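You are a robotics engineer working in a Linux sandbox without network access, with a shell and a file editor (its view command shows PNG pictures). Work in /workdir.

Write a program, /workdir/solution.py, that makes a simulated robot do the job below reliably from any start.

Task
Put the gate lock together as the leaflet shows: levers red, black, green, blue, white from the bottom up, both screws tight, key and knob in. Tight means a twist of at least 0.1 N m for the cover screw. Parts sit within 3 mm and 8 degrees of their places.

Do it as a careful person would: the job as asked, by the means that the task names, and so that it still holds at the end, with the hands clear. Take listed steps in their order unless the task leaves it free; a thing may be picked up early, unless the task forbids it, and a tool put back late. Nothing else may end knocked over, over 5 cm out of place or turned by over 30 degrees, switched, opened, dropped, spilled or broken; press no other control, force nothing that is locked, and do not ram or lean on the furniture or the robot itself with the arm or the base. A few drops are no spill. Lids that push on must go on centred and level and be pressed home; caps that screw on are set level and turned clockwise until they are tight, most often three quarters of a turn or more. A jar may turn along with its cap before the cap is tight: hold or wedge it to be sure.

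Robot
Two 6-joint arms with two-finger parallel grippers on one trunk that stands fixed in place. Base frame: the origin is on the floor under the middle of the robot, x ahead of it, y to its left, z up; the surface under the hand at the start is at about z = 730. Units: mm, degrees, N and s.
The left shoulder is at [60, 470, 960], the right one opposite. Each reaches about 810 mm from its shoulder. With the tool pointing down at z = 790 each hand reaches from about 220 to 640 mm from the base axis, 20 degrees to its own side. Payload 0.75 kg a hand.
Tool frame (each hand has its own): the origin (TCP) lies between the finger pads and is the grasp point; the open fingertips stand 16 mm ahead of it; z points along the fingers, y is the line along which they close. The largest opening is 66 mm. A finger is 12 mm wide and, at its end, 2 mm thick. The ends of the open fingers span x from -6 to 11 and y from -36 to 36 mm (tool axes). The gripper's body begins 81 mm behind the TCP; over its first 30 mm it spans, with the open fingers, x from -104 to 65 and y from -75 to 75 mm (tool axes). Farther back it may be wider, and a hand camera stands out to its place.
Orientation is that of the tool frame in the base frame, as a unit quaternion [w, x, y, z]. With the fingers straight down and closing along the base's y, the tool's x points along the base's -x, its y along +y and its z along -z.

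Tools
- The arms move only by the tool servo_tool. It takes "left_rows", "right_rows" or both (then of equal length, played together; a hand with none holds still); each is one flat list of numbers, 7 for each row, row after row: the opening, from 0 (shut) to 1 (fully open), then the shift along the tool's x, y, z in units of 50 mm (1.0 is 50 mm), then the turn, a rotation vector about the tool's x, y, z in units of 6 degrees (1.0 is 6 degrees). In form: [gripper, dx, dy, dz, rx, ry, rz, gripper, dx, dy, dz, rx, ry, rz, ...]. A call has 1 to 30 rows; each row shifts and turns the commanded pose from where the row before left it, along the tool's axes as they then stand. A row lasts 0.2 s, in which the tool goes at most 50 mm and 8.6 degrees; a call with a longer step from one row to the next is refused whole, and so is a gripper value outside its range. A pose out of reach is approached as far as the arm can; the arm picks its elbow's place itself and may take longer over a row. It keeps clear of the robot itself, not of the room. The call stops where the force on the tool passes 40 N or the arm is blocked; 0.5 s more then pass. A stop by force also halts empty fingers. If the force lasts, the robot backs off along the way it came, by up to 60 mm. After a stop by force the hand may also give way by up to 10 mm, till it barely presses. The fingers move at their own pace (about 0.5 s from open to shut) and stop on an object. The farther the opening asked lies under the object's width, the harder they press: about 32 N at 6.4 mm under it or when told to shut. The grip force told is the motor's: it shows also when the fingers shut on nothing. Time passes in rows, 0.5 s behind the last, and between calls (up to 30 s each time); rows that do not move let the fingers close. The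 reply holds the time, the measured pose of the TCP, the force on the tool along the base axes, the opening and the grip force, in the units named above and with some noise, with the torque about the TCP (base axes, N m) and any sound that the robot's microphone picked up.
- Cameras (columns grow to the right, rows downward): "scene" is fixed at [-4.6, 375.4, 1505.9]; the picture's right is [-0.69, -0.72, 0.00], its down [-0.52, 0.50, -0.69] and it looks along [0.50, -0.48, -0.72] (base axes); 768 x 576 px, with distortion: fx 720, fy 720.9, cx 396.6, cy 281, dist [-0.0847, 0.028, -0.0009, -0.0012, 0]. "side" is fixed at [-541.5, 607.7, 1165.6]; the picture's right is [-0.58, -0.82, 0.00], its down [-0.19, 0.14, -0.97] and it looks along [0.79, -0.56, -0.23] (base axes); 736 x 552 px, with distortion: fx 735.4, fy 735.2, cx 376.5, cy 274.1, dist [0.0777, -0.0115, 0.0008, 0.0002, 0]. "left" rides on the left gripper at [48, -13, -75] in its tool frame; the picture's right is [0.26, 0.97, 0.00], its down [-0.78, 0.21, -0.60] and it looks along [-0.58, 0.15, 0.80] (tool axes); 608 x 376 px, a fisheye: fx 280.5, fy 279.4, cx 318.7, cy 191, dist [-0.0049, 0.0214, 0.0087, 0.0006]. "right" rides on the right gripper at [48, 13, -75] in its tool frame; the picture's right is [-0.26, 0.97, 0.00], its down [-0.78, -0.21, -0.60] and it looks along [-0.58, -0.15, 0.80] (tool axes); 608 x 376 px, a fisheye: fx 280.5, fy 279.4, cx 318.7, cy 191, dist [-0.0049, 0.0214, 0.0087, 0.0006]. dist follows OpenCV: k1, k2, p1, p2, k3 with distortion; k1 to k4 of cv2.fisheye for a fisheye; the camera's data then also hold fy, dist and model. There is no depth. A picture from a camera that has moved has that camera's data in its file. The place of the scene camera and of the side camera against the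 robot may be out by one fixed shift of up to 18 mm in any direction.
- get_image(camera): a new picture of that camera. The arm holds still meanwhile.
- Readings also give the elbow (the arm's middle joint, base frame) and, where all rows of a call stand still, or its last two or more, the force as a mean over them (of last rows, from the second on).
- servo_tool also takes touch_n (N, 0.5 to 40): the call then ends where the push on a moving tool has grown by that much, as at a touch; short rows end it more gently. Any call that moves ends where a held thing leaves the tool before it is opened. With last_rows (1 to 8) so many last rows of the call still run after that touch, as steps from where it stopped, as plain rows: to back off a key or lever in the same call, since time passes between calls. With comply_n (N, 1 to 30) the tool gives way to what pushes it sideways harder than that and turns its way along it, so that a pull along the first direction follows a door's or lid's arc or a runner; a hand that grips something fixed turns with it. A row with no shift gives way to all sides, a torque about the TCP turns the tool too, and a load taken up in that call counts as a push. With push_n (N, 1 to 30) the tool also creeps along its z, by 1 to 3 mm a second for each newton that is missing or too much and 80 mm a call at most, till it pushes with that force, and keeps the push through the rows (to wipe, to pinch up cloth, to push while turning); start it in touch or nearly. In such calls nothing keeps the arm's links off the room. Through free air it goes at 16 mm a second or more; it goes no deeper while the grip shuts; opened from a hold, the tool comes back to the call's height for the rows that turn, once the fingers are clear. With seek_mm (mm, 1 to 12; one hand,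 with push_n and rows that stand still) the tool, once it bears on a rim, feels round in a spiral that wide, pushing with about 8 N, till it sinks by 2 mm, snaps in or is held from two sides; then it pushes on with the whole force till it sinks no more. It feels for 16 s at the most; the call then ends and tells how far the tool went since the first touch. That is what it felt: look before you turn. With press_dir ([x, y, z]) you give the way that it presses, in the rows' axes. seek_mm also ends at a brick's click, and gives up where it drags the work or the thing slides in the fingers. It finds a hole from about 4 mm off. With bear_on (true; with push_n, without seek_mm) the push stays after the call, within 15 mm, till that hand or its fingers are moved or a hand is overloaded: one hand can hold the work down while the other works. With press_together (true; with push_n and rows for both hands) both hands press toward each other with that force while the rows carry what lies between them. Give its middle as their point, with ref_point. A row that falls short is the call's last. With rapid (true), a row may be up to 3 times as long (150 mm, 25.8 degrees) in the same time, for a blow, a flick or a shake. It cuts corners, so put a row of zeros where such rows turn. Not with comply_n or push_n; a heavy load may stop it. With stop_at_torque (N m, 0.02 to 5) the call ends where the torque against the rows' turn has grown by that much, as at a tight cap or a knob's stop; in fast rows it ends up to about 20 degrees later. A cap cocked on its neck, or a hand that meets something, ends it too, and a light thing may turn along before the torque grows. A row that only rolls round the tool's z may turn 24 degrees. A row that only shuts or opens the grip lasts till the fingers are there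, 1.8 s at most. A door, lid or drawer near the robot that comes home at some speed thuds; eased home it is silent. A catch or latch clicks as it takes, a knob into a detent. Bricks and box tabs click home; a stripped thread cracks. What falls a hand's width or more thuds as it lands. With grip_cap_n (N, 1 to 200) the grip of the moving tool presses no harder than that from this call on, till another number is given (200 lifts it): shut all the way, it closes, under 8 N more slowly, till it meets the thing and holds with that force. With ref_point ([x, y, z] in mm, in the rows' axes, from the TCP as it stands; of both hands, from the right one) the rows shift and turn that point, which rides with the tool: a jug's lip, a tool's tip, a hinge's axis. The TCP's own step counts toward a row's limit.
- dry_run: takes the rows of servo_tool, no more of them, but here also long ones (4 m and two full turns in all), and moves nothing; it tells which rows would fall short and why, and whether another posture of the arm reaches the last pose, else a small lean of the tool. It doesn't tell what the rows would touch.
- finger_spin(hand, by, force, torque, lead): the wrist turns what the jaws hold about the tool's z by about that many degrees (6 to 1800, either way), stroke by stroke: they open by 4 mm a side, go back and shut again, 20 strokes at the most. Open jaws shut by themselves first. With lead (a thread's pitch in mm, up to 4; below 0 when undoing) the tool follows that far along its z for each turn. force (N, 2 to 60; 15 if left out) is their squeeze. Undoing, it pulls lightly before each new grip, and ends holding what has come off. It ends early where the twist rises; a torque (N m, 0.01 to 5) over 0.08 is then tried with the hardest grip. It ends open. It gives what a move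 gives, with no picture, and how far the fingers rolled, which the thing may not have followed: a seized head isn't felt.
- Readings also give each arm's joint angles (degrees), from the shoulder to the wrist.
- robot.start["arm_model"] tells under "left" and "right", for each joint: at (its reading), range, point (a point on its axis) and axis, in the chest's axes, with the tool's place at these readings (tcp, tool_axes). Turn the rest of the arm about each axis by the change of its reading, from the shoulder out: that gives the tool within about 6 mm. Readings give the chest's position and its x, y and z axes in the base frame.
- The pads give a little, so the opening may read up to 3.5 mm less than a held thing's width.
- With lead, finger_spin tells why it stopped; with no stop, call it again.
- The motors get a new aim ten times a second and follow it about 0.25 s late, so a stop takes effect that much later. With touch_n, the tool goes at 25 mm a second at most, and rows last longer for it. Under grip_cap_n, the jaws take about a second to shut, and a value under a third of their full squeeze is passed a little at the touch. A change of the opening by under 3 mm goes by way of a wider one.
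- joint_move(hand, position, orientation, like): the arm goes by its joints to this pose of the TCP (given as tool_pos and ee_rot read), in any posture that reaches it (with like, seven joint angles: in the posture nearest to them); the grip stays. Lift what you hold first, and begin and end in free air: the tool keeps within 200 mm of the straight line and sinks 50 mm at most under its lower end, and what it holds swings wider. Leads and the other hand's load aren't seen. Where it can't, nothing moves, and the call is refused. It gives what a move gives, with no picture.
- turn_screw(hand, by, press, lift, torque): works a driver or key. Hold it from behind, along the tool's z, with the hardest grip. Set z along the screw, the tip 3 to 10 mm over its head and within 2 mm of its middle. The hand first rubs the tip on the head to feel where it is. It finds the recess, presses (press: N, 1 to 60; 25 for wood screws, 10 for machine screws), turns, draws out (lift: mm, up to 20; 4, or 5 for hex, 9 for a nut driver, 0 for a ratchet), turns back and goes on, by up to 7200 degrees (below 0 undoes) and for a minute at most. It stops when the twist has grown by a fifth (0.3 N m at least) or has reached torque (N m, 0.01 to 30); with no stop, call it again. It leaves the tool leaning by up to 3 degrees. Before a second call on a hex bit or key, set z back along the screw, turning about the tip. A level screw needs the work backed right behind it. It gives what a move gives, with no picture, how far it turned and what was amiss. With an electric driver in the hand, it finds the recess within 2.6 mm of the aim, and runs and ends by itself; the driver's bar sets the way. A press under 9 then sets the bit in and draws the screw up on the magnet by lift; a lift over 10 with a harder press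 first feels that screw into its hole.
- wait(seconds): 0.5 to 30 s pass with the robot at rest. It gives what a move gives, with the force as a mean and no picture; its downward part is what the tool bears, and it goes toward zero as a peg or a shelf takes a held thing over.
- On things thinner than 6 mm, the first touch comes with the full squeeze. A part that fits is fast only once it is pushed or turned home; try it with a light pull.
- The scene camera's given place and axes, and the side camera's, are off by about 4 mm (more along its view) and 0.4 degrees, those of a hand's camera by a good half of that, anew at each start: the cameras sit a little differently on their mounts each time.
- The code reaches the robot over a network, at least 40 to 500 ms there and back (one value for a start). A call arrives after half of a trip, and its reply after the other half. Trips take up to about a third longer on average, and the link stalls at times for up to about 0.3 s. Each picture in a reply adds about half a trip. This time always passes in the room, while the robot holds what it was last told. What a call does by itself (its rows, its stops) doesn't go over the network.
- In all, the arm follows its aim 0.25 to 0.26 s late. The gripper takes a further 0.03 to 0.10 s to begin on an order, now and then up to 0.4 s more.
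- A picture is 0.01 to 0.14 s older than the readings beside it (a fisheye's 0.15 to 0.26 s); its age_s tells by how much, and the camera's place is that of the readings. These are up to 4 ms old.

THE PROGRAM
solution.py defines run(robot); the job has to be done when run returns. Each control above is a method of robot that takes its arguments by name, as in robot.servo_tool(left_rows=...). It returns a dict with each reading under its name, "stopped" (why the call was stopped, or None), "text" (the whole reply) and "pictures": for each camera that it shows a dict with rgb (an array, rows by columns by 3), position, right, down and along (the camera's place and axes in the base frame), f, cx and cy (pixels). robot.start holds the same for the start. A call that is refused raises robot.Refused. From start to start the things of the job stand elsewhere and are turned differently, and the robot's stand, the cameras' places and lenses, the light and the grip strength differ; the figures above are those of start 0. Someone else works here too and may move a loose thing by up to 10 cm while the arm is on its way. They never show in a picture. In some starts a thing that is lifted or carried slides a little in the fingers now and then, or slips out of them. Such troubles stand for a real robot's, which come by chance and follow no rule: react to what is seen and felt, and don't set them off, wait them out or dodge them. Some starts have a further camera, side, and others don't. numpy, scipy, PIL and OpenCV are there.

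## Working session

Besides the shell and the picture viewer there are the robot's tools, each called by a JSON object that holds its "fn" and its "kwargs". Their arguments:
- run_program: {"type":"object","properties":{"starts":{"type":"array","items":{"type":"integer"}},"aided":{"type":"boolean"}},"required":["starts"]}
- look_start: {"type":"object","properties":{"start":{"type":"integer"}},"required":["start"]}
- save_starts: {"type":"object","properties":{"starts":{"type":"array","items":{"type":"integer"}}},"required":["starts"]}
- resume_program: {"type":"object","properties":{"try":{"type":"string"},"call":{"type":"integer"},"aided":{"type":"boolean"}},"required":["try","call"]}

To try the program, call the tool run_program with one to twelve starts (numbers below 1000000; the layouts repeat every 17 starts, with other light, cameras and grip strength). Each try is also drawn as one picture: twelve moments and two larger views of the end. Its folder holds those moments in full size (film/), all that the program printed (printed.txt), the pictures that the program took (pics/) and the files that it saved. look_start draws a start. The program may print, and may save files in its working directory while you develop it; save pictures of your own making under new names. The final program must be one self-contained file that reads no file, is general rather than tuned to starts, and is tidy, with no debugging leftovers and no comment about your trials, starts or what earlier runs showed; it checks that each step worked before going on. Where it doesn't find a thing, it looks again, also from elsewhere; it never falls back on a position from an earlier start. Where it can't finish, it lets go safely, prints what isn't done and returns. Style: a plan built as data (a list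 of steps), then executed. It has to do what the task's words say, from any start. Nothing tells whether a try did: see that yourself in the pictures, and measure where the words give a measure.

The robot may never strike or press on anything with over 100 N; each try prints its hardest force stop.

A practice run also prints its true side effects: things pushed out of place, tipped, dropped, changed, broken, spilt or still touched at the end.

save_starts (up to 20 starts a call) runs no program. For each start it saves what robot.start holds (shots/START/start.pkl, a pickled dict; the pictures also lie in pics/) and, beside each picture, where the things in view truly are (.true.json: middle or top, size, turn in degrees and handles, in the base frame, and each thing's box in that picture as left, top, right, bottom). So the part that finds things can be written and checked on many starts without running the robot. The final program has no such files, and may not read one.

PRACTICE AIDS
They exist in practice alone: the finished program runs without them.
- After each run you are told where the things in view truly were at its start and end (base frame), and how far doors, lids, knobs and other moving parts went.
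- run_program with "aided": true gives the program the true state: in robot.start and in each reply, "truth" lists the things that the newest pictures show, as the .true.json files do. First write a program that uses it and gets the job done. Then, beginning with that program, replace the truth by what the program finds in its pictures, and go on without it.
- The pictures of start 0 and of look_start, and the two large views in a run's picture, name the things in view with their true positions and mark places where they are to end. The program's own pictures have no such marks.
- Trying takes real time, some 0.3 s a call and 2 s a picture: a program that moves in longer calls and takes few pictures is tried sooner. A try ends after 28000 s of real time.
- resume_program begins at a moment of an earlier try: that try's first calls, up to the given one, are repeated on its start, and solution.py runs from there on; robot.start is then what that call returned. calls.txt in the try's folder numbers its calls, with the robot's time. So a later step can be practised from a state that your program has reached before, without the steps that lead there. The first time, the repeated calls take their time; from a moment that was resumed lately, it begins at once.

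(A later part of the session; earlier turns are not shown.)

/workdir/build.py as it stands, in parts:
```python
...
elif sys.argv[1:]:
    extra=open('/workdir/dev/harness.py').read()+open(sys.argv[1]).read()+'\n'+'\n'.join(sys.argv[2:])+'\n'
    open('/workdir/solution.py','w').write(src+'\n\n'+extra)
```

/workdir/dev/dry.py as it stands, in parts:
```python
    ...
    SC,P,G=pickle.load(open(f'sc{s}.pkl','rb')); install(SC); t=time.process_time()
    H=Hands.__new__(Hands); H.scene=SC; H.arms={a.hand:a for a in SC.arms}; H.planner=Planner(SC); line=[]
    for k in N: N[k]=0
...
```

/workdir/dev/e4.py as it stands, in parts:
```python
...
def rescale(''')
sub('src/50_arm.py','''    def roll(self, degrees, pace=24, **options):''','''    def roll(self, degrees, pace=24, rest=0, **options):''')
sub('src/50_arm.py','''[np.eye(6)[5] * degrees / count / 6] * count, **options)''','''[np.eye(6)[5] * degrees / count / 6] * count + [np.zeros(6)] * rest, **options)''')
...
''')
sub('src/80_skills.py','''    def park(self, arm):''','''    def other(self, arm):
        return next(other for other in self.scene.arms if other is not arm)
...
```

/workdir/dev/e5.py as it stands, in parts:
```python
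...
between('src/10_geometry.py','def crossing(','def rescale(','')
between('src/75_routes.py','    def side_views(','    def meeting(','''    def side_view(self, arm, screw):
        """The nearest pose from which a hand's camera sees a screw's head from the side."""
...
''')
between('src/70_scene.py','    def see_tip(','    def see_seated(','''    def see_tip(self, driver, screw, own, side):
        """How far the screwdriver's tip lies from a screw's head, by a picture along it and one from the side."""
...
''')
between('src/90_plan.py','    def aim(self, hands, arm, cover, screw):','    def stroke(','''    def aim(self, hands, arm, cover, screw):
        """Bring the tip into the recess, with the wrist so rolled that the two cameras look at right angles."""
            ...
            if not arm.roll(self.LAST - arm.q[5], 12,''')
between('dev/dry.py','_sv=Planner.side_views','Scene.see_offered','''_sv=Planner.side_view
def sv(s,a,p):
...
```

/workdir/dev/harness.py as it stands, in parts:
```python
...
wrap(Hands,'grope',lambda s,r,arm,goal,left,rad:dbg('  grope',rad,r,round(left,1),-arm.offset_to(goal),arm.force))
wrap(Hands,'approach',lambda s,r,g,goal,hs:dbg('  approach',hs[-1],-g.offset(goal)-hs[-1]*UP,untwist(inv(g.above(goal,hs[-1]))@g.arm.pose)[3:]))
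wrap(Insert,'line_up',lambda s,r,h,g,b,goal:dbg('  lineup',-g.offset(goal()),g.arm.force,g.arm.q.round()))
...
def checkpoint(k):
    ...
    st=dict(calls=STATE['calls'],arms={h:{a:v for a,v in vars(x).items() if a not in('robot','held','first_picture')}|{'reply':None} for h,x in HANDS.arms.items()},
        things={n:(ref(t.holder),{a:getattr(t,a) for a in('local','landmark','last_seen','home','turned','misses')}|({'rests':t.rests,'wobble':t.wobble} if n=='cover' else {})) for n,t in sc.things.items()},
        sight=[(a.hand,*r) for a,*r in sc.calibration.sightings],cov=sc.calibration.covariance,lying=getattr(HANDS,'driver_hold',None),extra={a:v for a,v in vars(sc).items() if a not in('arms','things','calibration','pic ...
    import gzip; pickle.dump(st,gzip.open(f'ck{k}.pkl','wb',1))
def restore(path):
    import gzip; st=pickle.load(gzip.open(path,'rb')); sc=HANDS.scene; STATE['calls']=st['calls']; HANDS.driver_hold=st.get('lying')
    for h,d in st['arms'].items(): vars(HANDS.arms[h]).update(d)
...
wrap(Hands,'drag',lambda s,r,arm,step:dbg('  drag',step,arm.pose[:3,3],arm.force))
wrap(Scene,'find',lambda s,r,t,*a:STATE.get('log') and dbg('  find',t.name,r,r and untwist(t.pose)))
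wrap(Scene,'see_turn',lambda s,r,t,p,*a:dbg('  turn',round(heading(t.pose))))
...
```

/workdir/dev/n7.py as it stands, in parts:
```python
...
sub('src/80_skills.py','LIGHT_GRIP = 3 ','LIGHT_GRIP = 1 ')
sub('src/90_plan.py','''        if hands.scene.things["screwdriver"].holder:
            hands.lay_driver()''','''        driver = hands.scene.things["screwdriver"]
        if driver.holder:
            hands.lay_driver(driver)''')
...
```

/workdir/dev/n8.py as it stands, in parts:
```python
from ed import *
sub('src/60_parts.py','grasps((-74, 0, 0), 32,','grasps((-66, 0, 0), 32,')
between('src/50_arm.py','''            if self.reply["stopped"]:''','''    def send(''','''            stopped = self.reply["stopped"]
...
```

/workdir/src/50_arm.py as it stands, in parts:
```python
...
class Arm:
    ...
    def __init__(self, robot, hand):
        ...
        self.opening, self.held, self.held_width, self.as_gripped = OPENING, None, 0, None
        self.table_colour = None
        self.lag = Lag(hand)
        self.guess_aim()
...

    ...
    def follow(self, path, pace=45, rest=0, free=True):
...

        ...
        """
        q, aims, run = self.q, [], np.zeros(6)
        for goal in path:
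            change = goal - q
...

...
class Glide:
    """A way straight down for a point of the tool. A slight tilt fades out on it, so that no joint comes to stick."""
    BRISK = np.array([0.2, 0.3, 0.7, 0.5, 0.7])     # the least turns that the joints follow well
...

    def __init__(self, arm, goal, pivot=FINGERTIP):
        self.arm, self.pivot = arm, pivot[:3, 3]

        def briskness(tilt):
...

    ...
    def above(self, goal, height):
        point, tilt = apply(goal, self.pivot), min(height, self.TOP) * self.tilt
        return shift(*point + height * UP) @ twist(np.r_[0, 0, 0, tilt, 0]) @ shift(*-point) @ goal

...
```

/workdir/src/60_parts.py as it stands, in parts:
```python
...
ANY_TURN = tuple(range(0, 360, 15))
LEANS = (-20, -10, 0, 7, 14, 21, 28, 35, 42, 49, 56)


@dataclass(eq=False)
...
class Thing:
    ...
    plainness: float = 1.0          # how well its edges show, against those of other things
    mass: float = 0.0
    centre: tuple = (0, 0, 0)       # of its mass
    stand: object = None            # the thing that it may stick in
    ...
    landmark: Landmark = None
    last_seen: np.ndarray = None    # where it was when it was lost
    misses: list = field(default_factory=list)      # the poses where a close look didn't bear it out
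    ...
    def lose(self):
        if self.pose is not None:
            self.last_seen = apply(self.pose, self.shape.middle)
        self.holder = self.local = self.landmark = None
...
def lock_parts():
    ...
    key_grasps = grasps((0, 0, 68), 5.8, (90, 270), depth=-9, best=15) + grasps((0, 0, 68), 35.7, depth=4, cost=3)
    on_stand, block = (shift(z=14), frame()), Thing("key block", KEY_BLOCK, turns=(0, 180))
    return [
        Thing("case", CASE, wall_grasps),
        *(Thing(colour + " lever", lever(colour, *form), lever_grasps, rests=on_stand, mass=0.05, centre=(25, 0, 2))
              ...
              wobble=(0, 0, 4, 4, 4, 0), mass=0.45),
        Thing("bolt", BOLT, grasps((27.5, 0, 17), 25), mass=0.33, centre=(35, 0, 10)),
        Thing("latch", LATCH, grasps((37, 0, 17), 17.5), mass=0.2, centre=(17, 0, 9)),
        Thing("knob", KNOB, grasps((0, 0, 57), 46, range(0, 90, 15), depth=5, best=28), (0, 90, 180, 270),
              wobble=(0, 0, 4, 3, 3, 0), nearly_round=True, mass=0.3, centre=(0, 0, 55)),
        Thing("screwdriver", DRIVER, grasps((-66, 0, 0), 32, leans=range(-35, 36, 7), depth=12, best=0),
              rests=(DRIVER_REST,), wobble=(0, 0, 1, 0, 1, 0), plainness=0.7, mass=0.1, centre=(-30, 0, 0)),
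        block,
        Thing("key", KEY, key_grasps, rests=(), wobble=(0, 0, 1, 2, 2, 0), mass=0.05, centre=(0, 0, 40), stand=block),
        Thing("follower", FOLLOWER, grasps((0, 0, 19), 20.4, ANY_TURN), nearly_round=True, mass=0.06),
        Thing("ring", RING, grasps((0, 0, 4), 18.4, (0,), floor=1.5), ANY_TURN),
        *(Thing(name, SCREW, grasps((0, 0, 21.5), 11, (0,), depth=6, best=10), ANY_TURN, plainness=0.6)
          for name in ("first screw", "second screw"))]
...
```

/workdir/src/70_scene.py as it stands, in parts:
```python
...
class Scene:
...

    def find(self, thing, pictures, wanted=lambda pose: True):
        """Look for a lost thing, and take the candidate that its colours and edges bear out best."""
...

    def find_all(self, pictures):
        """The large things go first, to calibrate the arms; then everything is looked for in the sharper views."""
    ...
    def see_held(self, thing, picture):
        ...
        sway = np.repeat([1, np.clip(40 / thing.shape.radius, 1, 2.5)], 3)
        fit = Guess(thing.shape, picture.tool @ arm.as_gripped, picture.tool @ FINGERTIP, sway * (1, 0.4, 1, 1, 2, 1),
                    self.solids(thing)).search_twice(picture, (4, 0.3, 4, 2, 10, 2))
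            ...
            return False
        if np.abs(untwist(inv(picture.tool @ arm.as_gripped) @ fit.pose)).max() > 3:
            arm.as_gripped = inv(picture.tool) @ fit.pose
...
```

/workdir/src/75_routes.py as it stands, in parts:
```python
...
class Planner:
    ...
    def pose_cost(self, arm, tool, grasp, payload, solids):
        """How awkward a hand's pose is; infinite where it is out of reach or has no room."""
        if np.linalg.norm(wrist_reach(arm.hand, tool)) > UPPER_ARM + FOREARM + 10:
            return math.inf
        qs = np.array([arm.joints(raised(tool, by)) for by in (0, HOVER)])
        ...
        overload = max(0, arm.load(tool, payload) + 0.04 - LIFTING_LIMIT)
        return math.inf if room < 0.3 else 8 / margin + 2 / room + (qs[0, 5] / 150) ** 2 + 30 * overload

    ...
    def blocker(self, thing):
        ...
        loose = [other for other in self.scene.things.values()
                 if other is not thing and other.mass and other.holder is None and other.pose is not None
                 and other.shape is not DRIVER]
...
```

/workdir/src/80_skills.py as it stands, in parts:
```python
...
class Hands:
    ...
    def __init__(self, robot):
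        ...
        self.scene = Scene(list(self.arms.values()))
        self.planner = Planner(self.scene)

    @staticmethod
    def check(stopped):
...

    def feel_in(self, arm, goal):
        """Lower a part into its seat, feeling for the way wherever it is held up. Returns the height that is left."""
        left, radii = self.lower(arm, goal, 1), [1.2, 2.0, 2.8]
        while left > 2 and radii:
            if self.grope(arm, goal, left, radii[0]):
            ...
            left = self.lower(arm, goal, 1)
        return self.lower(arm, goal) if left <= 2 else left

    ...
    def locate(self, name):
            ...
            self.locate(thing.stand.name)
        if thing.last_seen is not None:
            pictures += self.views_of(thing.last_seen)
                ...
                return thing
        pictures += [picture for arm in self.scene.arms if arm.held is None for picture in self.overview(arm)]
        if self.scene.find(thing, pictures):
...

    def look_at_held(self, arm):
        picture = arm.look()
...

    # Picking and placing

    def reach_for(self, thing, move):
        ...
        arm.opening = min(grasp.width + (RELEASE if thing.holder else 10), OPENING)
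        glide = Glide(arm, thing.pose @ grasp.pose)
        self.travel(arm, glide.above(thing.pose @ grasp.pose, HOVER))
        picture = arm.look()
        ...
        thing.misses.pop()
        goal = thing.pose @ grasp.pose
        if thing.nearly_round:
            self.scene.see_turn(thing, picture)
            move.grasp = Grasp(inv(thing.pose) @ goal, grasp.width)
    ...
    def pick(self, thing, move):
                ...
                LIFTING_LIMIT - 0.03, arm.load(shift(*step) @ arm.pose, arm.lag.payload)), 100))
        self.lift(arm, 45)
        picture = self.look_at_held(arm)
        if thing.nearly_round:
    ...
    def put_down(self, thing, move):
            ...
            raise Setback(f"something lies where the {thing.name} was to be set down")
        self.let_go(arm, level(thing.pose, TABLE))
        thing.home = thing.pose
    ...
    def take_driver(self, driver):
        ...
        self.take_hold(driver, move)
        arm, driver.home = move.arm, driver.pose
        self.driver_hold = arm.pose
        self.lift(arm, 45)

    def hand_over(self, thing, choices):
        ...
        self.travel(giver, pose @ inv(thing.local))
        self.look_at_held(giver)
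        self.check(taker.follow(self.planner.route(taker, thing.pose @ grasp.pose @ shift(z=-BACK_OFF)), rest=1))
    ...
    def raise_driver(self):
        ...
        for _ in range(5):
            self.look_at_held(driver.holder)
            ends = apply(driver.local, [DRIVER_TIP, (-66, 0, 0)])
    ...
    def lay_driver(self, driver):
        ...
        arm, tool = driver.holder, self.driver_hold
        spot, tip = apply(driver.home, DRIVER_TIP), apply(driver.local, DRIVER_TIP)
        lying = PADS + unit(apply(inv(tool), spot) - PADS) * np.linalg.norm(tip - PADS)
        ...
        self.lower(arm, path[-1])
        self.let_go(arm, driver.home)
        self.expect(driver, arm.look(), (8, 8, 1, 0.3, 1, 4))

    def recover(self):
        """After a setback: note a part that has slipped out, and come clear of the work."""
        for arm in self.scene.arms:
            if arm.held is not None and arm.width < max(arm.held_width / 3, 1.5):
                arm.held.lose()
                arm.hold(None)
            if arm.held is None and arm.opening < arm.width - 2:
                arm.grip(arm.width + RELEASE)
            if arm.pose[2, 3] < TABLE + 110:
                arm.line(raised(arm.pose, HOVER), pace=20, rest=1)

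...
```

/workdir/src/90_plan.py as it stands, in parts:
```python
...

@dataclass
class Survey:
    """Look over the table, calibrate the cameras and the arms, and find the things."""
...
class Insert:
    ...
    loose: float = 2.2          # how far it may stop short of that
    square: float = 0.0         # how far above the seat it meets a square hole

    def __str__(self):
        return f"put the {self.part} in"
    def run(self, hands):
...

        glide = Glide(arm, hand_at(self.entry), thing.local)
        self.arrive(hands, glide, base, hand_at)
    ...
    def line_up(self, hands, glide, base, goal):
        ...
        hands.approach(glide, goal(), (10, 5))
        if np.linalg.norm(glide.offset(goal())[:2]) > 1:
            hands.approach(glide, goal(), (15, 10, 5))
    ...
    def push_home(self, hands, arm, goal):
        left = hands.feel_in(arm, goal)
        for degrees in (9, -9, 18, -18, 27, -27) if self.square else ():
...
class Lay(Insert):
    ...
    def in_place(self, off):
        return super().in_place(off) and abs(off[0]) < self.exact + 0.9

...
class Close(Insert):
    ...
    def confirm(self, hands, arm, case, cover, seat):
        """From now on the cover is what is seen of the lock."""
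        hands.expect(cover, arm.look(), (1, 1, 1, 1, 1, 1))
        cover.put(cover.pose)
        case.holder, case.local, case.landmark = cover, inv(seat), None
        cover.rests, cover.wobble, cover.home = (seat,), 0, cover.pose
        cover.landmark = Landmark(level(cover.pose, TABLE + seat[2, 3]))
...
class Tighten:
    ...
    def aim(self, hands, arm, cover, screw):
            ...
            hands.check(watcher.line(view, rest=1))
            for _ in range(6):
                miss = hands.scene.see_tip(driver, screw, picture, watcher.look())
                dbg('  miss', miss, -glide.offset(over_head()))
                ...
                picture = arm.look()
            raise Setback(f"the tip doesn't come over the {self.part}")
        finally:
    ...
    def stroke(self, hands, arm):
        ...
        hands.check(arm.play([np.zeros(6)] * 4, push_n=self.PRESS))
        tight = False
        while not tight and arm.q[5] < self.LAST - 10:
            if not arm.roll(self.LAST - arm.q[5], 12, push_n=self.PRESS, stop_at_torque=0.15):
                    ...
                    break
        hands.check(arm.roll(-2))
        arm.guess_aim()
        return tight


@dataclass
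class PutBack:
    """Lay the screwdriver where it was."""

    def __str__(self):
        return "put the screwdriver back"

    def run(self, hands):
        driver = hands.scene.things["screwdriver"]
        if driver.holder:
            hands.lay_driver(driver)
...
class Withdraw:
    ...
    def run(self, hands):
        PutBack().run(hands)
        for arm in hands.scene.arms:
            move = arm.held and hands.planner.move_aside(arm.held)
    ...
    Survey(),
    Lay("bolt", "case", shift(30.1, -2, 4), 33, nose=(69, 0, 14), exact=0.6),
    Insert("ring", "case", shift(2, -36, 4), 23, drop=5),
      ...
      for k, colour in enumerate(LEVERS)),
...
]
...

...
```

View /workdir/m1.png

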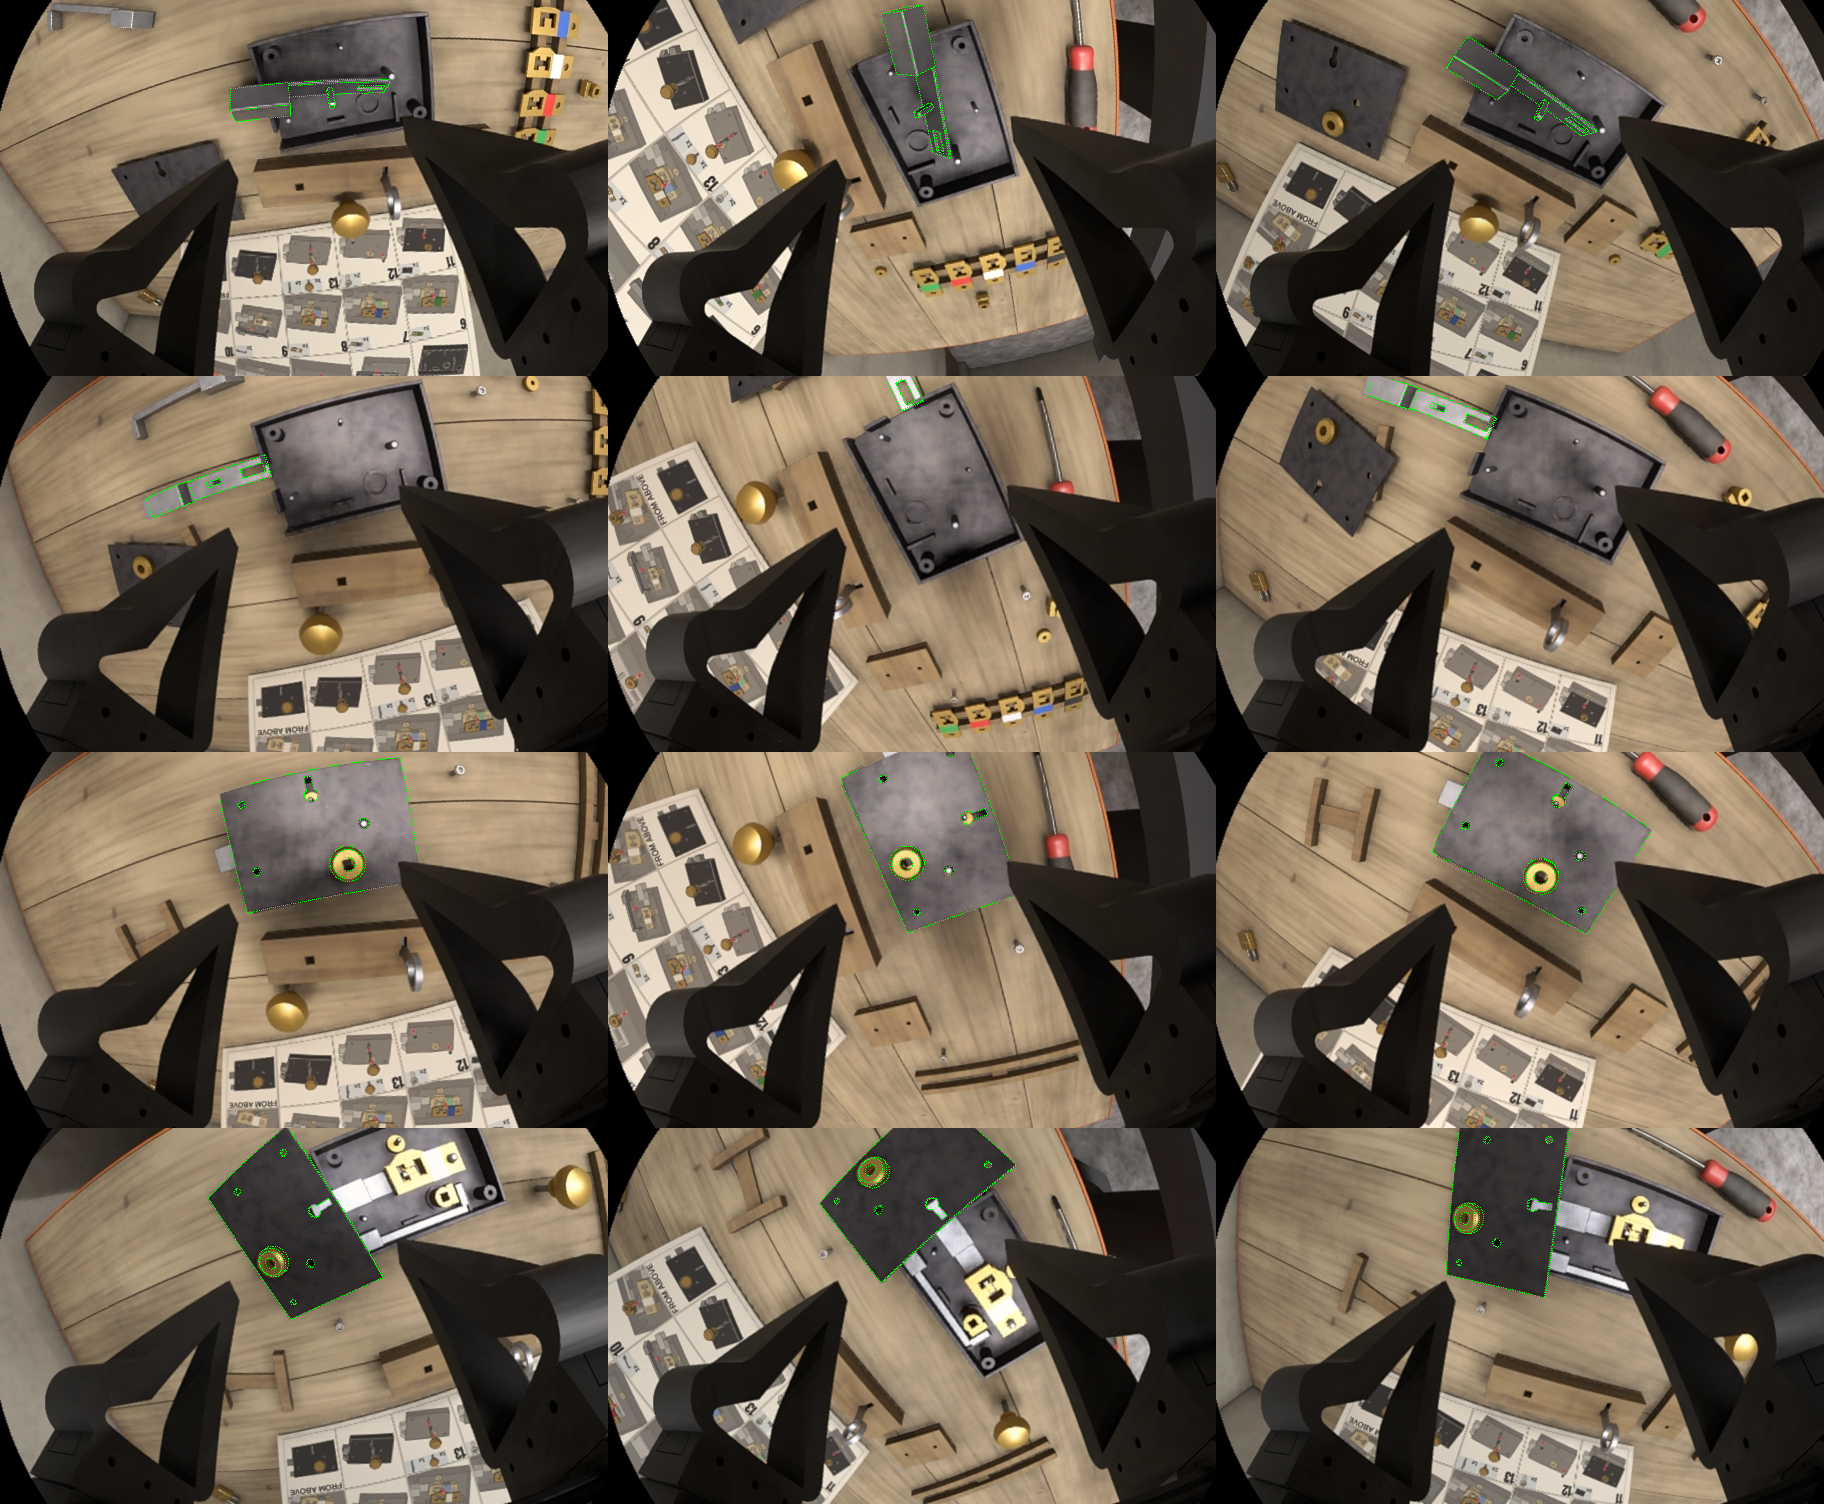

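```bash
cd /workdir/dev; cat > e2.py <<'E'
from ed import *
# ---- parts
P='src/60_parts.py'
sub(P,'''    mass: float = 0.0
''','''    loose: bool = True              # it may be carried, and so it may fall
    mass: float = 0.0
''')
sub(P,'''    last_seen: np.ndarray = None    # where it was when it was lost''','''    lost_at: np.ndarray = None      # its pose when it was lost''')
sub(P,'''            self.last_seen = apply(self.pose, self.shape.middle)''','''            self.lost_at = self.pose''')
sub(P,'''    on_stand, block = (shift(z=14), frame()), Thing("key block", KEY_BLOCK, turns=(0, 180))''',
'''    driver_grasps = [Grasp(turn("x", roll) @ grasp.pose, 32, grasp.cost + 12 * (roll > 0)) for roll in range(0, 360, 30)
                     for grasp in grasps((-66, 0, 0), 32, leans=range(-35, 36, 7), depth=12, best=0)]
    # The costly grasps are for parts that lie on their sides.
    bolt_grasps = grasps((27.5, 0, 17), 25) + grasps((49.8, 0, 13), 55.2, (90, 270), STEEP_LEANS, best=45, cost=12)
    latch_grasps = grasps((37, 0, 17), 17.5) + grasps((-68.2, -8, 8), 7.9, (90, 270), STEEP_LEANS, best=45, cost=20)
    screw_grasps = (grasps((0, 0, 21.5), 11, (0,), depth=6, best=10)
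                    + grasps((0, 0, 22), 11, (0,), STEEP_LEANS, depth=2, best=45, cost=12))
    on_stand, block = (shift(z=14), frame()), Thing("key block", KEY_BLOCK, turns=(0, 180), loose=False)''')
sub(P,'''LEANS = (-20, -10, 0, 7, 14, 21, 28, 35, 42, 49, 56)
''','''LEANS = (-20, -10, 0, 7, 14, 21, 28, 35, 42, 49, 56)
STEEP_LEANS = (21, 35, 45, 54, 63)
''')
sub(P,'Thing("case", CASE, wall_grasps)','Thing("case", CASE, wall_grasps, loose=False)')
sub(P,'BOLT, grasps((27.5, 0, 17), 25),','BOLT, bolt_grasps,')
sub(P,'LATCH, grasps((37, 0, 17), 17.5),','LATCH, latch_grasps,')
sub(P,'''DRIVER, grasps((-66, 0, 0), 32, leans=range(-35, 36, 7), depth=12, best=0),
              rests=(DRIVER_REST,), wobble=(0, 0, 1, 0, 1, 0), plainness=0.7, mass=0.1, centre=(-30, 0, 0)),''',
'''DRIVER, driver_grasps, rests=(DRIVER_REST,), wobble=(0, 0, 1, 0, 1, 0), plainness=0.7,
              mass=0.1, centre=(-30, 0, 0)),''')
sub(P,'ANY_TURN), nearly_round=True, mass=0.06)','ANY_TURN), nearly_round=True, mass=0.06,\n              centre=(0, 0, 12))')
sub(P,'floor=1.5), ANY_TURN),','floor=1.5), ANY_TURN, centre=(0, 0, 4)),')
sub(P,'''Thing(name, SCREW, grasps((0, 0, 21.5), 11, (0,), depth=6, best=10), ANY_TURN, plainness=0.6)''','''Thing(name, SCREW, screw_grasps, ANY_TURN, plainness=0.6, centre=(0, 0, 15))''')
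# ---- scene
S='src/70_scene.py'
between(S,'    def find(self','    def find_all','''    def falls(self, thing, pictures):
        """Poses worth a closer look for a thing that may have fallen where it was lost."""
        solids = self.solids()
        proposals = Tumble(thing, pictures, height_map(solids, self.clutter)).proposals(thing.lost_at)
        chosen = []
        for agreement, pose in proposals:
            if len(chosen) < 6 and sum(thing.alike(pose, other) for _, other in chosen) < 2 and not thing.ruled_out(pose):
                guess = Guess(thing.shape, pose, pose @ shift(*thing.centre), (2, 2, 2, 3, 3, 3), solids)
                chosen.append((agreement, guess.search(pictures).pose))
        return chosen

    def best_of(self, thing, candidates, pictures, slack):
        """The candidate that its colours and edges bear out best: the share of its edges that show, and its pose."""
        tried = []
        for agreement, pose in candidates:
            thing.put(pose)
            views = self.best_views(thing, pictures)[:3]
            support = sum(self.guess(thing, picture, slack).search([picture], keep=2).support for _, picture in views)
            tried.append((support / (40 + sum(length for length, _ in views)), agreement, pose))
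        thing.put(None)
        return max(tried, key=lambda entry: entry[0] * entry[1], default=(0, 0, None))[::2]

    def find(self, thing, pictures, wanted=lambda pose: True, fallen=False):
        """Look for a lost thing where it may stand and, if it may have fallen, where it may lie."""
        slack = np.hypot((2.5, 2.5, 0.3, 0.3, 0.3, yaw_step(thing.shape) / 3), thing.wobble)
        score, pose = self.best_of(thing, self.candidates(thing, pictures, wanted), pictures, slack)
        if fallen and score < 0.75:
            other_score, other_pose = self.best_of(thing, self.falls(thing, pictures), pictures, slack)
            if other_score > max(score + 0.06, 0.45 * thing.plainness):
                score, pose, thing.wobble = other_score, other_pose, np.maximum(thing.wobble, (0, 0, 2, 2, 2, 0))
        if score > FOUND:
            thing.put(pose)
            self.settle(thing, pictures, slack)
            if thing.home is None or thing.distance(thing.home, thing.pose) > 50:
                thing.home = thing.pose
        return score > FOUND

''')
between(S,'''        fit = Guess(thing.shape, picture.tool @ arm.as_gripped''','''        if np.abs(untwist(inv(picture.tool @ arm.as_gripped)''','''        for swing in (0, 20, -20, 40, -40, 60, -60):
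            pivot = picture.tool @ FINGERTIP @ turn("y", swing)
            fit = Guess(thing.shape, pivot @ inv(FINGERTIP) @ arm.as_gripped, pivot, sway * (1, 0.4, 1, 1, 2, 1),
                        self.solids(thing)).search_twice(picture, (4, 0.3, 4, 2, 10, 2))
            if fit.score > thing.plainness * (SURE - 0.1 if swing else SEEN):
                break
        else:
            return False
''')
# ---- arm
A='src/50_arm.py'
sub(A,'''        q, aims, run = self.q, [], np.zeros(6)
''','''        q, aims, run, self.came_from = self.q, [], np.zeros(6), self.pose
''')
sub(A,'''        self.table_colour = None
''','''        self.table_colour, self.came_from = None, self.pose
''')
sub(A,'''    """A way straight down for a point of the tool. A slight tilt fades out on it, so that no joint comes to stick."""''','''    """A straight way down for a point of the tool. A slight tilt fades out on it, so that no joint comes to stick."""''')
sub(A,'''    def __init__(self, arm, goal, pivot=FINGERTIP):
        self.arm, self.pivot = arm, pivot[:3, 3]
''','''    def __init__(self, arm, goal, pivot=FINGERTIP, way=UP):
        self.arm, self.pivot, self.way = arm, pivot[:3, 3], way / way[2]
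''')
sub(A,'shift(*point + height * UP) @ twist','shift(*point + height * self.way) @ twist')
# ---- routes
R='src/75_routes.py'
sub(R,'''        if np.linalg.norm(wrist_reach(arm.hand, tool)) > UPPER_ARM + FOREARM + 10:
            return math.inf''','''        tilt = abs(tool[2, 1])
        if tilt > 0.8 or tool[2, 2] > 0 or np.linalg.norm(wrist_reach(arm.hand, tool)) > UPPER_ARM + FOREARM + 10:
            return math.inf''')
sub(R,'''8 / margin + 2 / room + (qs[0, 5] / 150) ** 2 + 30 * overload''','''8 / margin + 2 / room + (qs[0, 5] / 150) ** 2 + 30 * overload + 10 * tilt**2''')
sub(R,'''other is not thing and other.mass and''','''other is not thing and other.loose and''')
# ---- skills
K='src/80_skills.py'
sub(K,'''        self.planner = Planner(self.scene)
''','''        self.planner = Planner(self.scene)
        self.driver_home = self.driver_hold = None
''')
sub(K,'''    def feel_in(self, arm, goal):''','''    def feel_in(self, arm, goal, enough):''')
sub(K,'while left > 2 and radii:','while left > enough and radii:')
sub(K,'if left <= 2 else left','if left <= enough else left')
between(K,'''        if thing.last_seen is not None:''','''        pictures += [picture for arm''','''        if thing.lost_at is not None:
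            pictures += self.views_of(apply(thing.lost_at, thing.shape.middle))
            if pictures and self.scene.find(thing, pictures, lambda pose: thing.distance(pose, thing.lost_at) < 170,
                                            thing.loose):
                return thing
''')
between(K,'    def look_at_held','    # Picking and placing','''    def look_at_held(self, arm, swing=15):
        """A part that has swung in the fingers by more than so many degrees calls for a new plan."""
        thing, before, picture = arm.held, arm.held.local, arm.look()
        if not self.scene.see_held(thing, picture):
            raise Setback(f"the {thing.name} doesn't show between the fingers")
        if np.linalg.norm(untwist(inv(before) @ thing.local)[3:]) > swing:
            raise Setback(f"the {thing.name} has swung in the fingers")
        return picture

''')
sub(K,'''        glide = Glide(arm, thing.pose @ grasp.pose)
        self.travel(arm, glide.above(thing.pose @ grasp.pose, HOVER))''','''        goal = thing.pose @ grasp.pose
        glide = Glide(arm, goal, way=UP - goal[2, 1] * goal[:3, 1])
        self.travel(arm, glide.above(goal, HOVER))''')
sub(K,'''        self.lift(arm, 45)
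        picture = self.look_at_held(arm)''','''        self.lift(arm, 45)
        picture = self.look_at_held(arm, 180)''')
sub(K,'self.let_go(arm, level(thing.pose, TABLE))','self.let_go(arm, level(thing.pose, TABLE) @ inv(level(move.goal, TABLE)) @ move.goal)')
sub(K,'self.look_at_held(giver)','self.look_at_held(giver, 180)')
sub(K,'self.look_at_held(driver.holder)','self.look_at_held(driver.holder, 180)')
sub(K,'''        arm, driver.home = move.arm, driver.pose
        self.driver_hold = arm.pose
        self.lift(arm, 45)''','''        if self.driver_home is None:
            self.driver_home, self.driver_hold = driver.pose, move.arm.pose
        self.lift(move.arm, 45)''')
sub(K,'''spot, tip = apply(driver.home, DRIVER_TIP), apply''','''spot, tip = apply(self.driver_home, DRIVER_TIP), apply''')
sub(K,'''        self.let_go(arm, driver.home)
        self.expect(driver, arm.look(), (8, 8, 1, 0.3, 1, 4))
''','''        self.let_go(arm, self.driver_home)
        if not self.scene.see(driver, arm.look(), (8, 8, 1, 0.3, 1, 4)):
            driver.lose()
''')
between(K,'''        for arm in self.scene.arms:
            if arm.held is not None and arm.width''','''            if arm.held is None and arm.opening''','''        for arm in self.scene.arms:
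            arm.send([], rest=1)
            if arm.held is not None and arm.width < max(arm.held_width / 3, 1.5):
                back = arm.offset_to(arm.came_from)
                arm.held.put(shift(*back * 60 / max(120, np.linalg.norm(back))) @ arm.held.pose)
                arm.held.lose()
                arm.hold(None)
''')
# ---- plan
L='src/90_plan.py'
sub(L,'''    square: float = 0.0         # how far above the seat it meets a square hole
''','''    square: float = 0.0         # how far above the seat it meets a square hole
    slant: float = 0.0          # how far along x it keeps off for each mm of height, to pass another part
''')
sub(L,'glide = Glide(arm, hand_at(self.entry), thing.local)','glide = Glide(arm, hand_at(self.entry), thing.local, UP + self.slant * base.pose[:3, 0])')
sub(L,'if np.linalg.norm(glide.offset(goal())[:2]) > 1:','if np.linalg.norm(glide.offset(glide.above(goal(), 5))[:2]) > 1:')
sub(L,'left = hands.feel_in(arm, goal)','left = hands.feel_in(arm, goal, self.loose)')
sub(L,'abs(off[0]) < self.exact + 0.9','abs(off[0]) < 2 * self.exact')
sub(L,'''        hands.expect(cover, arm.look(), (1, 1, 1, 1, 1, 1))
        cover.put(cover.pose)
''','''        hands.expect(cover, arm.look(), (1, 1, 1.5, 1.5, 1.5, 1))
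        if np.abs(untwist(inv(seat) @ cover.local)[2:5]).max() > 2.2:
            raise Setback("the cover doesn't lie flat")
        cover.put(cover.pose)
''')
sub(L,'cover.rests, cover.wobble, cover.home = (seat,), 0, cover.pose','cover.rests, cover.wobble, cover.loose = (seat,), 0, False')
between(L,'''            for _ in range(6):
                miss =''','''            raise Setback(f"the tip doesn't''','''            goal, bias = over_head(), np.zeros(3)
            for tolerance in np.linspace(1, 2.2, 8):
                miss = hands.scene.see_tip(driver, screw, picture, watcher.look())
                dbg('  miss', miss, -glide.offset(over_head()), bias)
                if miss is not None:
                    goal = shift(*-miss - glide.offset(over_head())) @ over_head()
                    if np.linalg.norm(miss[:2]) < tolerance and miss[2] < 9:
                        start, end = (arm.joints(glide.above(goal, height)) for height in (miss[2], -1.5))
                        return hands.check(arm.send([arm.aim + end - start]))
                hands.approach(glide, shift(*bias) @ goal, (17, 12, 8, 4))
                picture = arm.look()
                bias += 0.6 * glide.offset(goal) * (1, 1, 0)
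''')
sub(L,'''        tight = False
        while''','''        tight, tip = False, apply(arm.held.local, DRIVER_TIP)
        recess = apply(arm.pose, tip)
        while''')
sub(L,'''        hands.check(arm.roll(-2))
        arm.guess_aim()
        return tight
''','''        hands.check(arm.roll(-2))
        self.straighten(hands, arm, recess, tip[1])
        return tight

    def straighten(self, hands, arm, recess, aside):
        """The hand sags at a stop and the handle turns in the fingers; the hand goes back over the tip."""
        for _ in range(3):
            step = apply(inv(arm.pose), recess)[:2] - (0, aside)
            dbg('  straighten', step)
            if np.linalg.norm(step) < 3:
                break
            hands.check(arm.play([np.r_[step, 0, 0, 0, 0] / 150] * 3, push_n=self.PRESS))
        arm.guess_aim()
''')
between(L,'''        driver = hands.scene.things["screwdriver"]
        if driver.holder:''','''@dataclass
class Withdraw''','''        home = hands.driver_home
        for _ in range(3):
            driver = hands.locate("screwdriver")
            if driver.holder is None and (home is None or driver.distance(driver.pose, home) < 30
                                          and angle(driver.pose[:3, 0], home[:3, 0]) < 18):
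                return
            hands.lay_driver(hands.raise_driver())
        raise Setback("the screwdriver doesn't come to lie where it was")


''')
sub(L,'''        PutBack().run(hands)
        for arm''','''        if hands.scene.things["screwdriver"].holder:
            PutBack().run(hands)
        for arm''')
sub(L,'nose=(69, 0, 14), exact=0.6','nose=(69, 0, 14), exact=0.7')
sub(L,'23, drop=5)','23, drop=10, loose=8)')
sub(L,'shift(28.8, 44.8, 4), 25, drop=9, nose=(65, 0, 5), exact=0.8','shift(28.3, 44.8, 4), 25, drop=9, nose=(65, 0, 5), exact=0.65')
sub(L,'shift(-18, 32, 4), 4.5)','shift(-18, 32, 4), 4.5, slant=0.2)')
sub(L,'shift(0, 0, 29.4), 8)','shift(0, 0, 29.4), 8, loose=3.8)')
sub(L,'ATTEMPTS = 5','ATTEMPTS = 8')
H='dev/harness.py'
sub(H,"'last_seen','home','turned','misses')}|({'rests':t.rests,'wobble':t.wobble} if n=='cover' else {})","'lost_at','home','turned','misses','rests','wobble','loose')}")
sub(H,"lying=getattr(HANDS,'driver_hold',None),","lying=HANDS.driver_hold,dhome=HANDS.driver_home,")
sub(H,"HANDS.driver_hold=st.get('lying')","HANDS.driver_hold=st.get('lying'); HANDS.driver_home=st.get('dhome')")
sub(H,"wrap(Scene,'find',lambda s,r,t,*a:","wrap(Scene,'best_of',lambda s,r,t,*a:STATE.get('log') and dbg('  best',t.name,round(r[0],2),r[1] is not None and untwist(r[1])))\nwrap(Scene,'find',lambda s,r,t,*a:")
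sub(H,"-g.offset(goal)-hs[-1]*UP","-g.offset(goal)-hs[-1]*g.way")
sub('dev/dry.py',"H.planner=Planner(SC);","H.planner=Planner(SC); H.driver_home=None;")
E
python3 e2.py; cd ..; python3 build.py; grep -n "last_seen\|\.home" src/*; cd dev; (OMP_NUM_THREADS=1 python3 dry.py 0,1,2,3,4,5,6,7,8 > /tmp/d1.txt 2>&1 &) ; OMP_NUM_THREADS=1 python3 dry.py 9,10,11,12,13,14,15,16 2>&1 | tail -20; sleep 5; cat /tmp/d1.txt
```

```text
src/70_scene.py:101:            if thing.home is None or thing.distance(thing.home, thing.pose) > 50:
src/70_scene.py:102:                thing.home = thing.pose
src/75_routes.py:136:                if thing.distance(shift(*step) @ thing.pose, thing.home) < limit:
src/75_routes.py:151:                   + reach(arm.hand, apply(driver.home, DRIVER_TIP)))
src/80_skills.py:205:        thing.home = thing.pose
9 bol:r20/3 rin:r0/1 red:l7/2>r14/2 bla:r28/4 gre:l14/2>r7/2 blu:r35/7 whi:l7/1>HIT-2>r14/2 lat:r10/3 fol:r28/4 Dr: cov:r0/2 fir:r14/1 sec:l42/6>r0/1 Ru:r0@526 Ru:r0@378 Ti:view250l35>r0@526>GAP45>GAP44>q-70 Ti:view250l35>r0@378>GAP44>GAP43>q-160 Pu: key:r21/2 kno:r21/2 Wi: {'calls': 499, 'rows': 1892, 'looks': 126} 40
10 bol:r10/3 rin:r14/2 red:l35/5 bla:l35/7 gre:l35/5 blu:l35/6 whi:l35/5>HIT-2 lat:r10/4 fol:r7/2 Dr: cov:r0/2 fir:r28/2 sec:r35/4 Ru:r0@541 Ru:r0@384 Ti:view250l35>r0@541>q-163 Ti:view250l35>r0@384>q-163 Pu: key:r7/1 kno:r14/1 Wi: {'calls': 437, 'rows': 1707, 'looks': 113} 14
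11 bol:r10/3 rin:FAIL(the hands can't get at the ring) red:l28/3 bla:l21/5 gre:l28/3 blu:l21/4 whi:l21/3>HIT-2 lat:r10/5 fol:l28/6 Dr:drag24 cov:r0/2 fir:r7/1 sec:l42/6 Ru:r0@560 Ru:r0@405 Ti:view250l35>r0@560>q-61 Ti:view250l35>r0@405>q-31 Pu: key:r14/1 kno:r21/1 Wi: {'calls': 433, 'rows': 1681, 'looks': 109} 16
12 bol:r10/3 rin:r21/2 red:l28/6 bla:l28/5 gre:l28*/5>HIT-4>r28/3 blu:l28/4 whi:l28/4>HIT-2 lat:r0/2 fol:r28/5 Dr:drag28 cov:r14/3 fir:r14/2 sec:knob@r42/3>r35/3 Ru:r0@590 Ru:r0@434 Ti:view250l35>r4@590>q-153 Ti:view250l35>r0@434>q-33 Pu: key:r21/2 kno:r42/3 Wi: {'calls': 476, 'rows': 1812, 'looks': 121} 17
13 bol:r10/3 rin:FAIL(the hands can't get at the ring) red:l35/5 bla:l35/7 gre:l35/5 blu:l35/5 whi:l35/5>HIT-2 lat:r10/3 fol:l14/1>r14/1 Dr:drag20 cov:r14/4>drag24 fir:r21/2 sec:l21/1>r0/1 Ru:r0@558 Ru:r0@429 Ti:view250l35>r0@558>q-158 Ti:view250l35>r0@429>q-158 Pu: key:r35/3 kno:r21/1 Wi: {'calls': 462, 'rows': 1792, 'looks': 117} 34
14 bol:r10/3 rin:r21/2 red:l21/2 bla:l14/3 gre:l21/3 blu:l14/3 whi:l21/3>HIT-2 lat:r0/3 fol:r7/2 Dr:drag48 cov:r7/4 fir:l21/2 sec:l42/5 Ru:r0@576 Ru:r0@419 Ti:view250l35>r2@576>q-160 Ti:view250l35>r0@419>q-20 Pu: key:r21/1 kno:r21/1 Wi: {'calls': 448, 'rows': 1749, 'looks': 115} 11
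15 bol:r10/3 rin:l49/10 red:l28/4 bla:l28/5 gre:l28/4 blu:l28/4 whi:l28/4>HIT-2 lat:r0/3 fol:r14/2 Dr:drag36 cov:r0/2 fir:r14/1 sec:l21/2>r7/1 Ru:r0@560 Ru:r0@417 Ti:view250l35>r0@560>q-58 Ti:view250l35>r0@417>q-157 Pu: key:r42/4 kno:r35/3 Wi: {'calls': 462, 'rows': 1780, 'looks': 119} 44
16 bol:r10/3 rin:r0/1 red:l14/2>r7/2 bla:r21/3 gre:l21/3>r7/2 blu:r35/5 whi:l7/1>HIT-2>r14/2 lat:r10/4 fol:l7/1>r7/1 Dr: cov:r0/2 fir:r7/1 sec:r7/1 Ru:r0@532 Ru:r0@388 Ti:view280l35>r0@532>q-72 Ti:view250l35>r0@388>q-32 Pu: key:r21/2 kno:r21/1 Wi: {'calls': 499, 'rows': 1822, 'looks': 126} 25
0 bol:r10/3 rin:r35/5 red:l35/7 bla:l35/7 gre:l21*/4>HIT-4>r7/2 blu:l35/6 whi:l35/6>HIT-2 lat:r0/4 fol:r35/4 Dr:drag12 cov:r0/8>drag12 fir:r21/2 sec:r14/1 Ru:r6@621 Ru:r0@468 Ti:view250l35>r9@621>q-158 Ti:view250l35>r0@468>q-28 Pu: key:r28/2 kno:r14/2 Wi: {'calls': 463, 'rows': 1775, 'looks': 118} 20
1 bol:r10/3 rin:l21/3 red:l14/2 bla:l14/3 gre:l14/2 blu:l14/3 whi:l14/3>HIT-2 lat:r10/3 fol:l21/4 Dr:drag56 cov:r0/2 fir:l14/2 sec:r7/1 Ru:r0@558 Ru:r0@401 Ti:view250l35>r0@558>q-161 Ti:view250l35>r0@401>q-161 Pu: key:r28/2 kno:r28/2 Wi: {'calls': 450, 'rows': 1762, 'looks': 115} 16
2 bol:r20/3 rin:r14/2 red:l21/2>r0/2 bla:r14/3 gre:l28*/5>HIT-4>r7/2 blu:r21/3 whi:r28/4>HIT-2 lat:r10/3 fol:l14/2>r0/2 Dr: cov:r0/2 fir:r35/3 sec:r14/2 Ru:r0@519 Ru:r0@385 Ti:view280l35>r0@519>q-69 Ti:view280l35>r0@385>q-29 Pu: key:r14/1 kno:r14/1 Wi: {'calls': 483, 'rows': 1819, 'looks': 123} 22
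3 bol:r20/4 rin:r10/1 red:r28/6 bla:r14/2 gre:l14/2>r0/2 blu:r14/3 whi:r21/3>HIT-2 lat:r0/2 fol:r7/1 Dr: cov:r0/1 fir:r49/8 sec:r0/1 Ru:r0@501 Ru:r0@344 Ti:view250l35>r0@501>q-48 Ti:view250l35>r0@344>q-158 Pu: key:r7/1 kno:r14/1 Wi: {'calls': 451, 'rows': 1691, 'looks': 116} 17
4 bol:r21/3 rin:l14/2 red:l14/2 bla:l7/3 gre:l14/2 blu:l14/2 whi:l14/2>HIT-2 lat:r7/3 fol:l21/3 Dr:drag97 cov:r10/3 fir:l21/2 sec:r28/3 Ru:r0@584 Ru:r0@432 Ti:view250l35>r3@584>q-160 Ti:view250l35>r0@432>q-30 Pu: key:l49/6>r7/1 kno:r42/2 Wi: {'calls': 466, 'rows': 1917, 'looks': 118} 15
5 bol:r10/3 rin:r21/2 red:l28/3 bla:l28/6 gre:l28/4 blu:l28/4 whi:l28/4>HIT-2 lat:r0/3 fol:r14/2 Dr: cov:r0/2 fir:l21/2 sec:r7/1 Ru:r0@556 Ru:r0@403 Ti:view250l35>r0@556>q-61 Ti:view250l35>r0@403>q-161 Pu: key:r21/2 kno:r21/1 Wi: {'calls': 439, 'rows': 1699, 'looks': 113} 13
6 bol:r10/3 rin:l42/9 red:l28/4 bla:l28/6 gre:l28/4 blu:l28/4 whi:l28/4>HIT-2 lat:r0/3 fol:r0/2 Dr:drag60 cov:r14/2 fir:l28/3 sec:l42/5 Ru:r0@559 Ru:r0@400 Ti:view250l35>r0@559>q-148 Ti:view250l35>r0@400>q-158 Pu: key:r42/4 kno:r42/3 Wi: {'calls': 448, 'rows': 1809, 'looks': 115} 16
7 bol:r10/3 rin:l35/5 red:l20/7 bla:l21/7 gre:l28/4 blu:l28/4 whi:l28/3>HIT-2 lat:r0/3 fol:l0/1>r14/2 Dr:drag56 cov:r0/2 fir:r14/1 sec:l14/1>r7/1 Ru:r0@558 Ru:r0@411 Ti:view250l35>r0@558>q-149 Ti:view250l35>r0@411>q-158 Pu: key:r42/4 kno:r42/2 Wi: {'calls': 478, 'rows': 1974, 'looks': 123} 31
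8 bol:r10/3 rin:l14/1>r14/1 red:l14/2>r14/2 bla:r42/7 gre:l21*/4>HIT-4>r14/2 blu:l14/2>r14/2 whi:l14/2>HIT-2>r14/2 lat:r0/3 fol:l0/1>r14/2 Dr:drag44 cov:r21/7>drag44 fir:l42/6 sec:r28/3 Ru:r0@558 Ru:r0@413 Ti:view250l35>r0@558>q-159 Ti:view250l35>r0@413>q-19 Pu: key:r28/2 kno:r42/3>drag16 Wi: {'calls': 544, 'rows': 2199, 'looks': 135} 41
```

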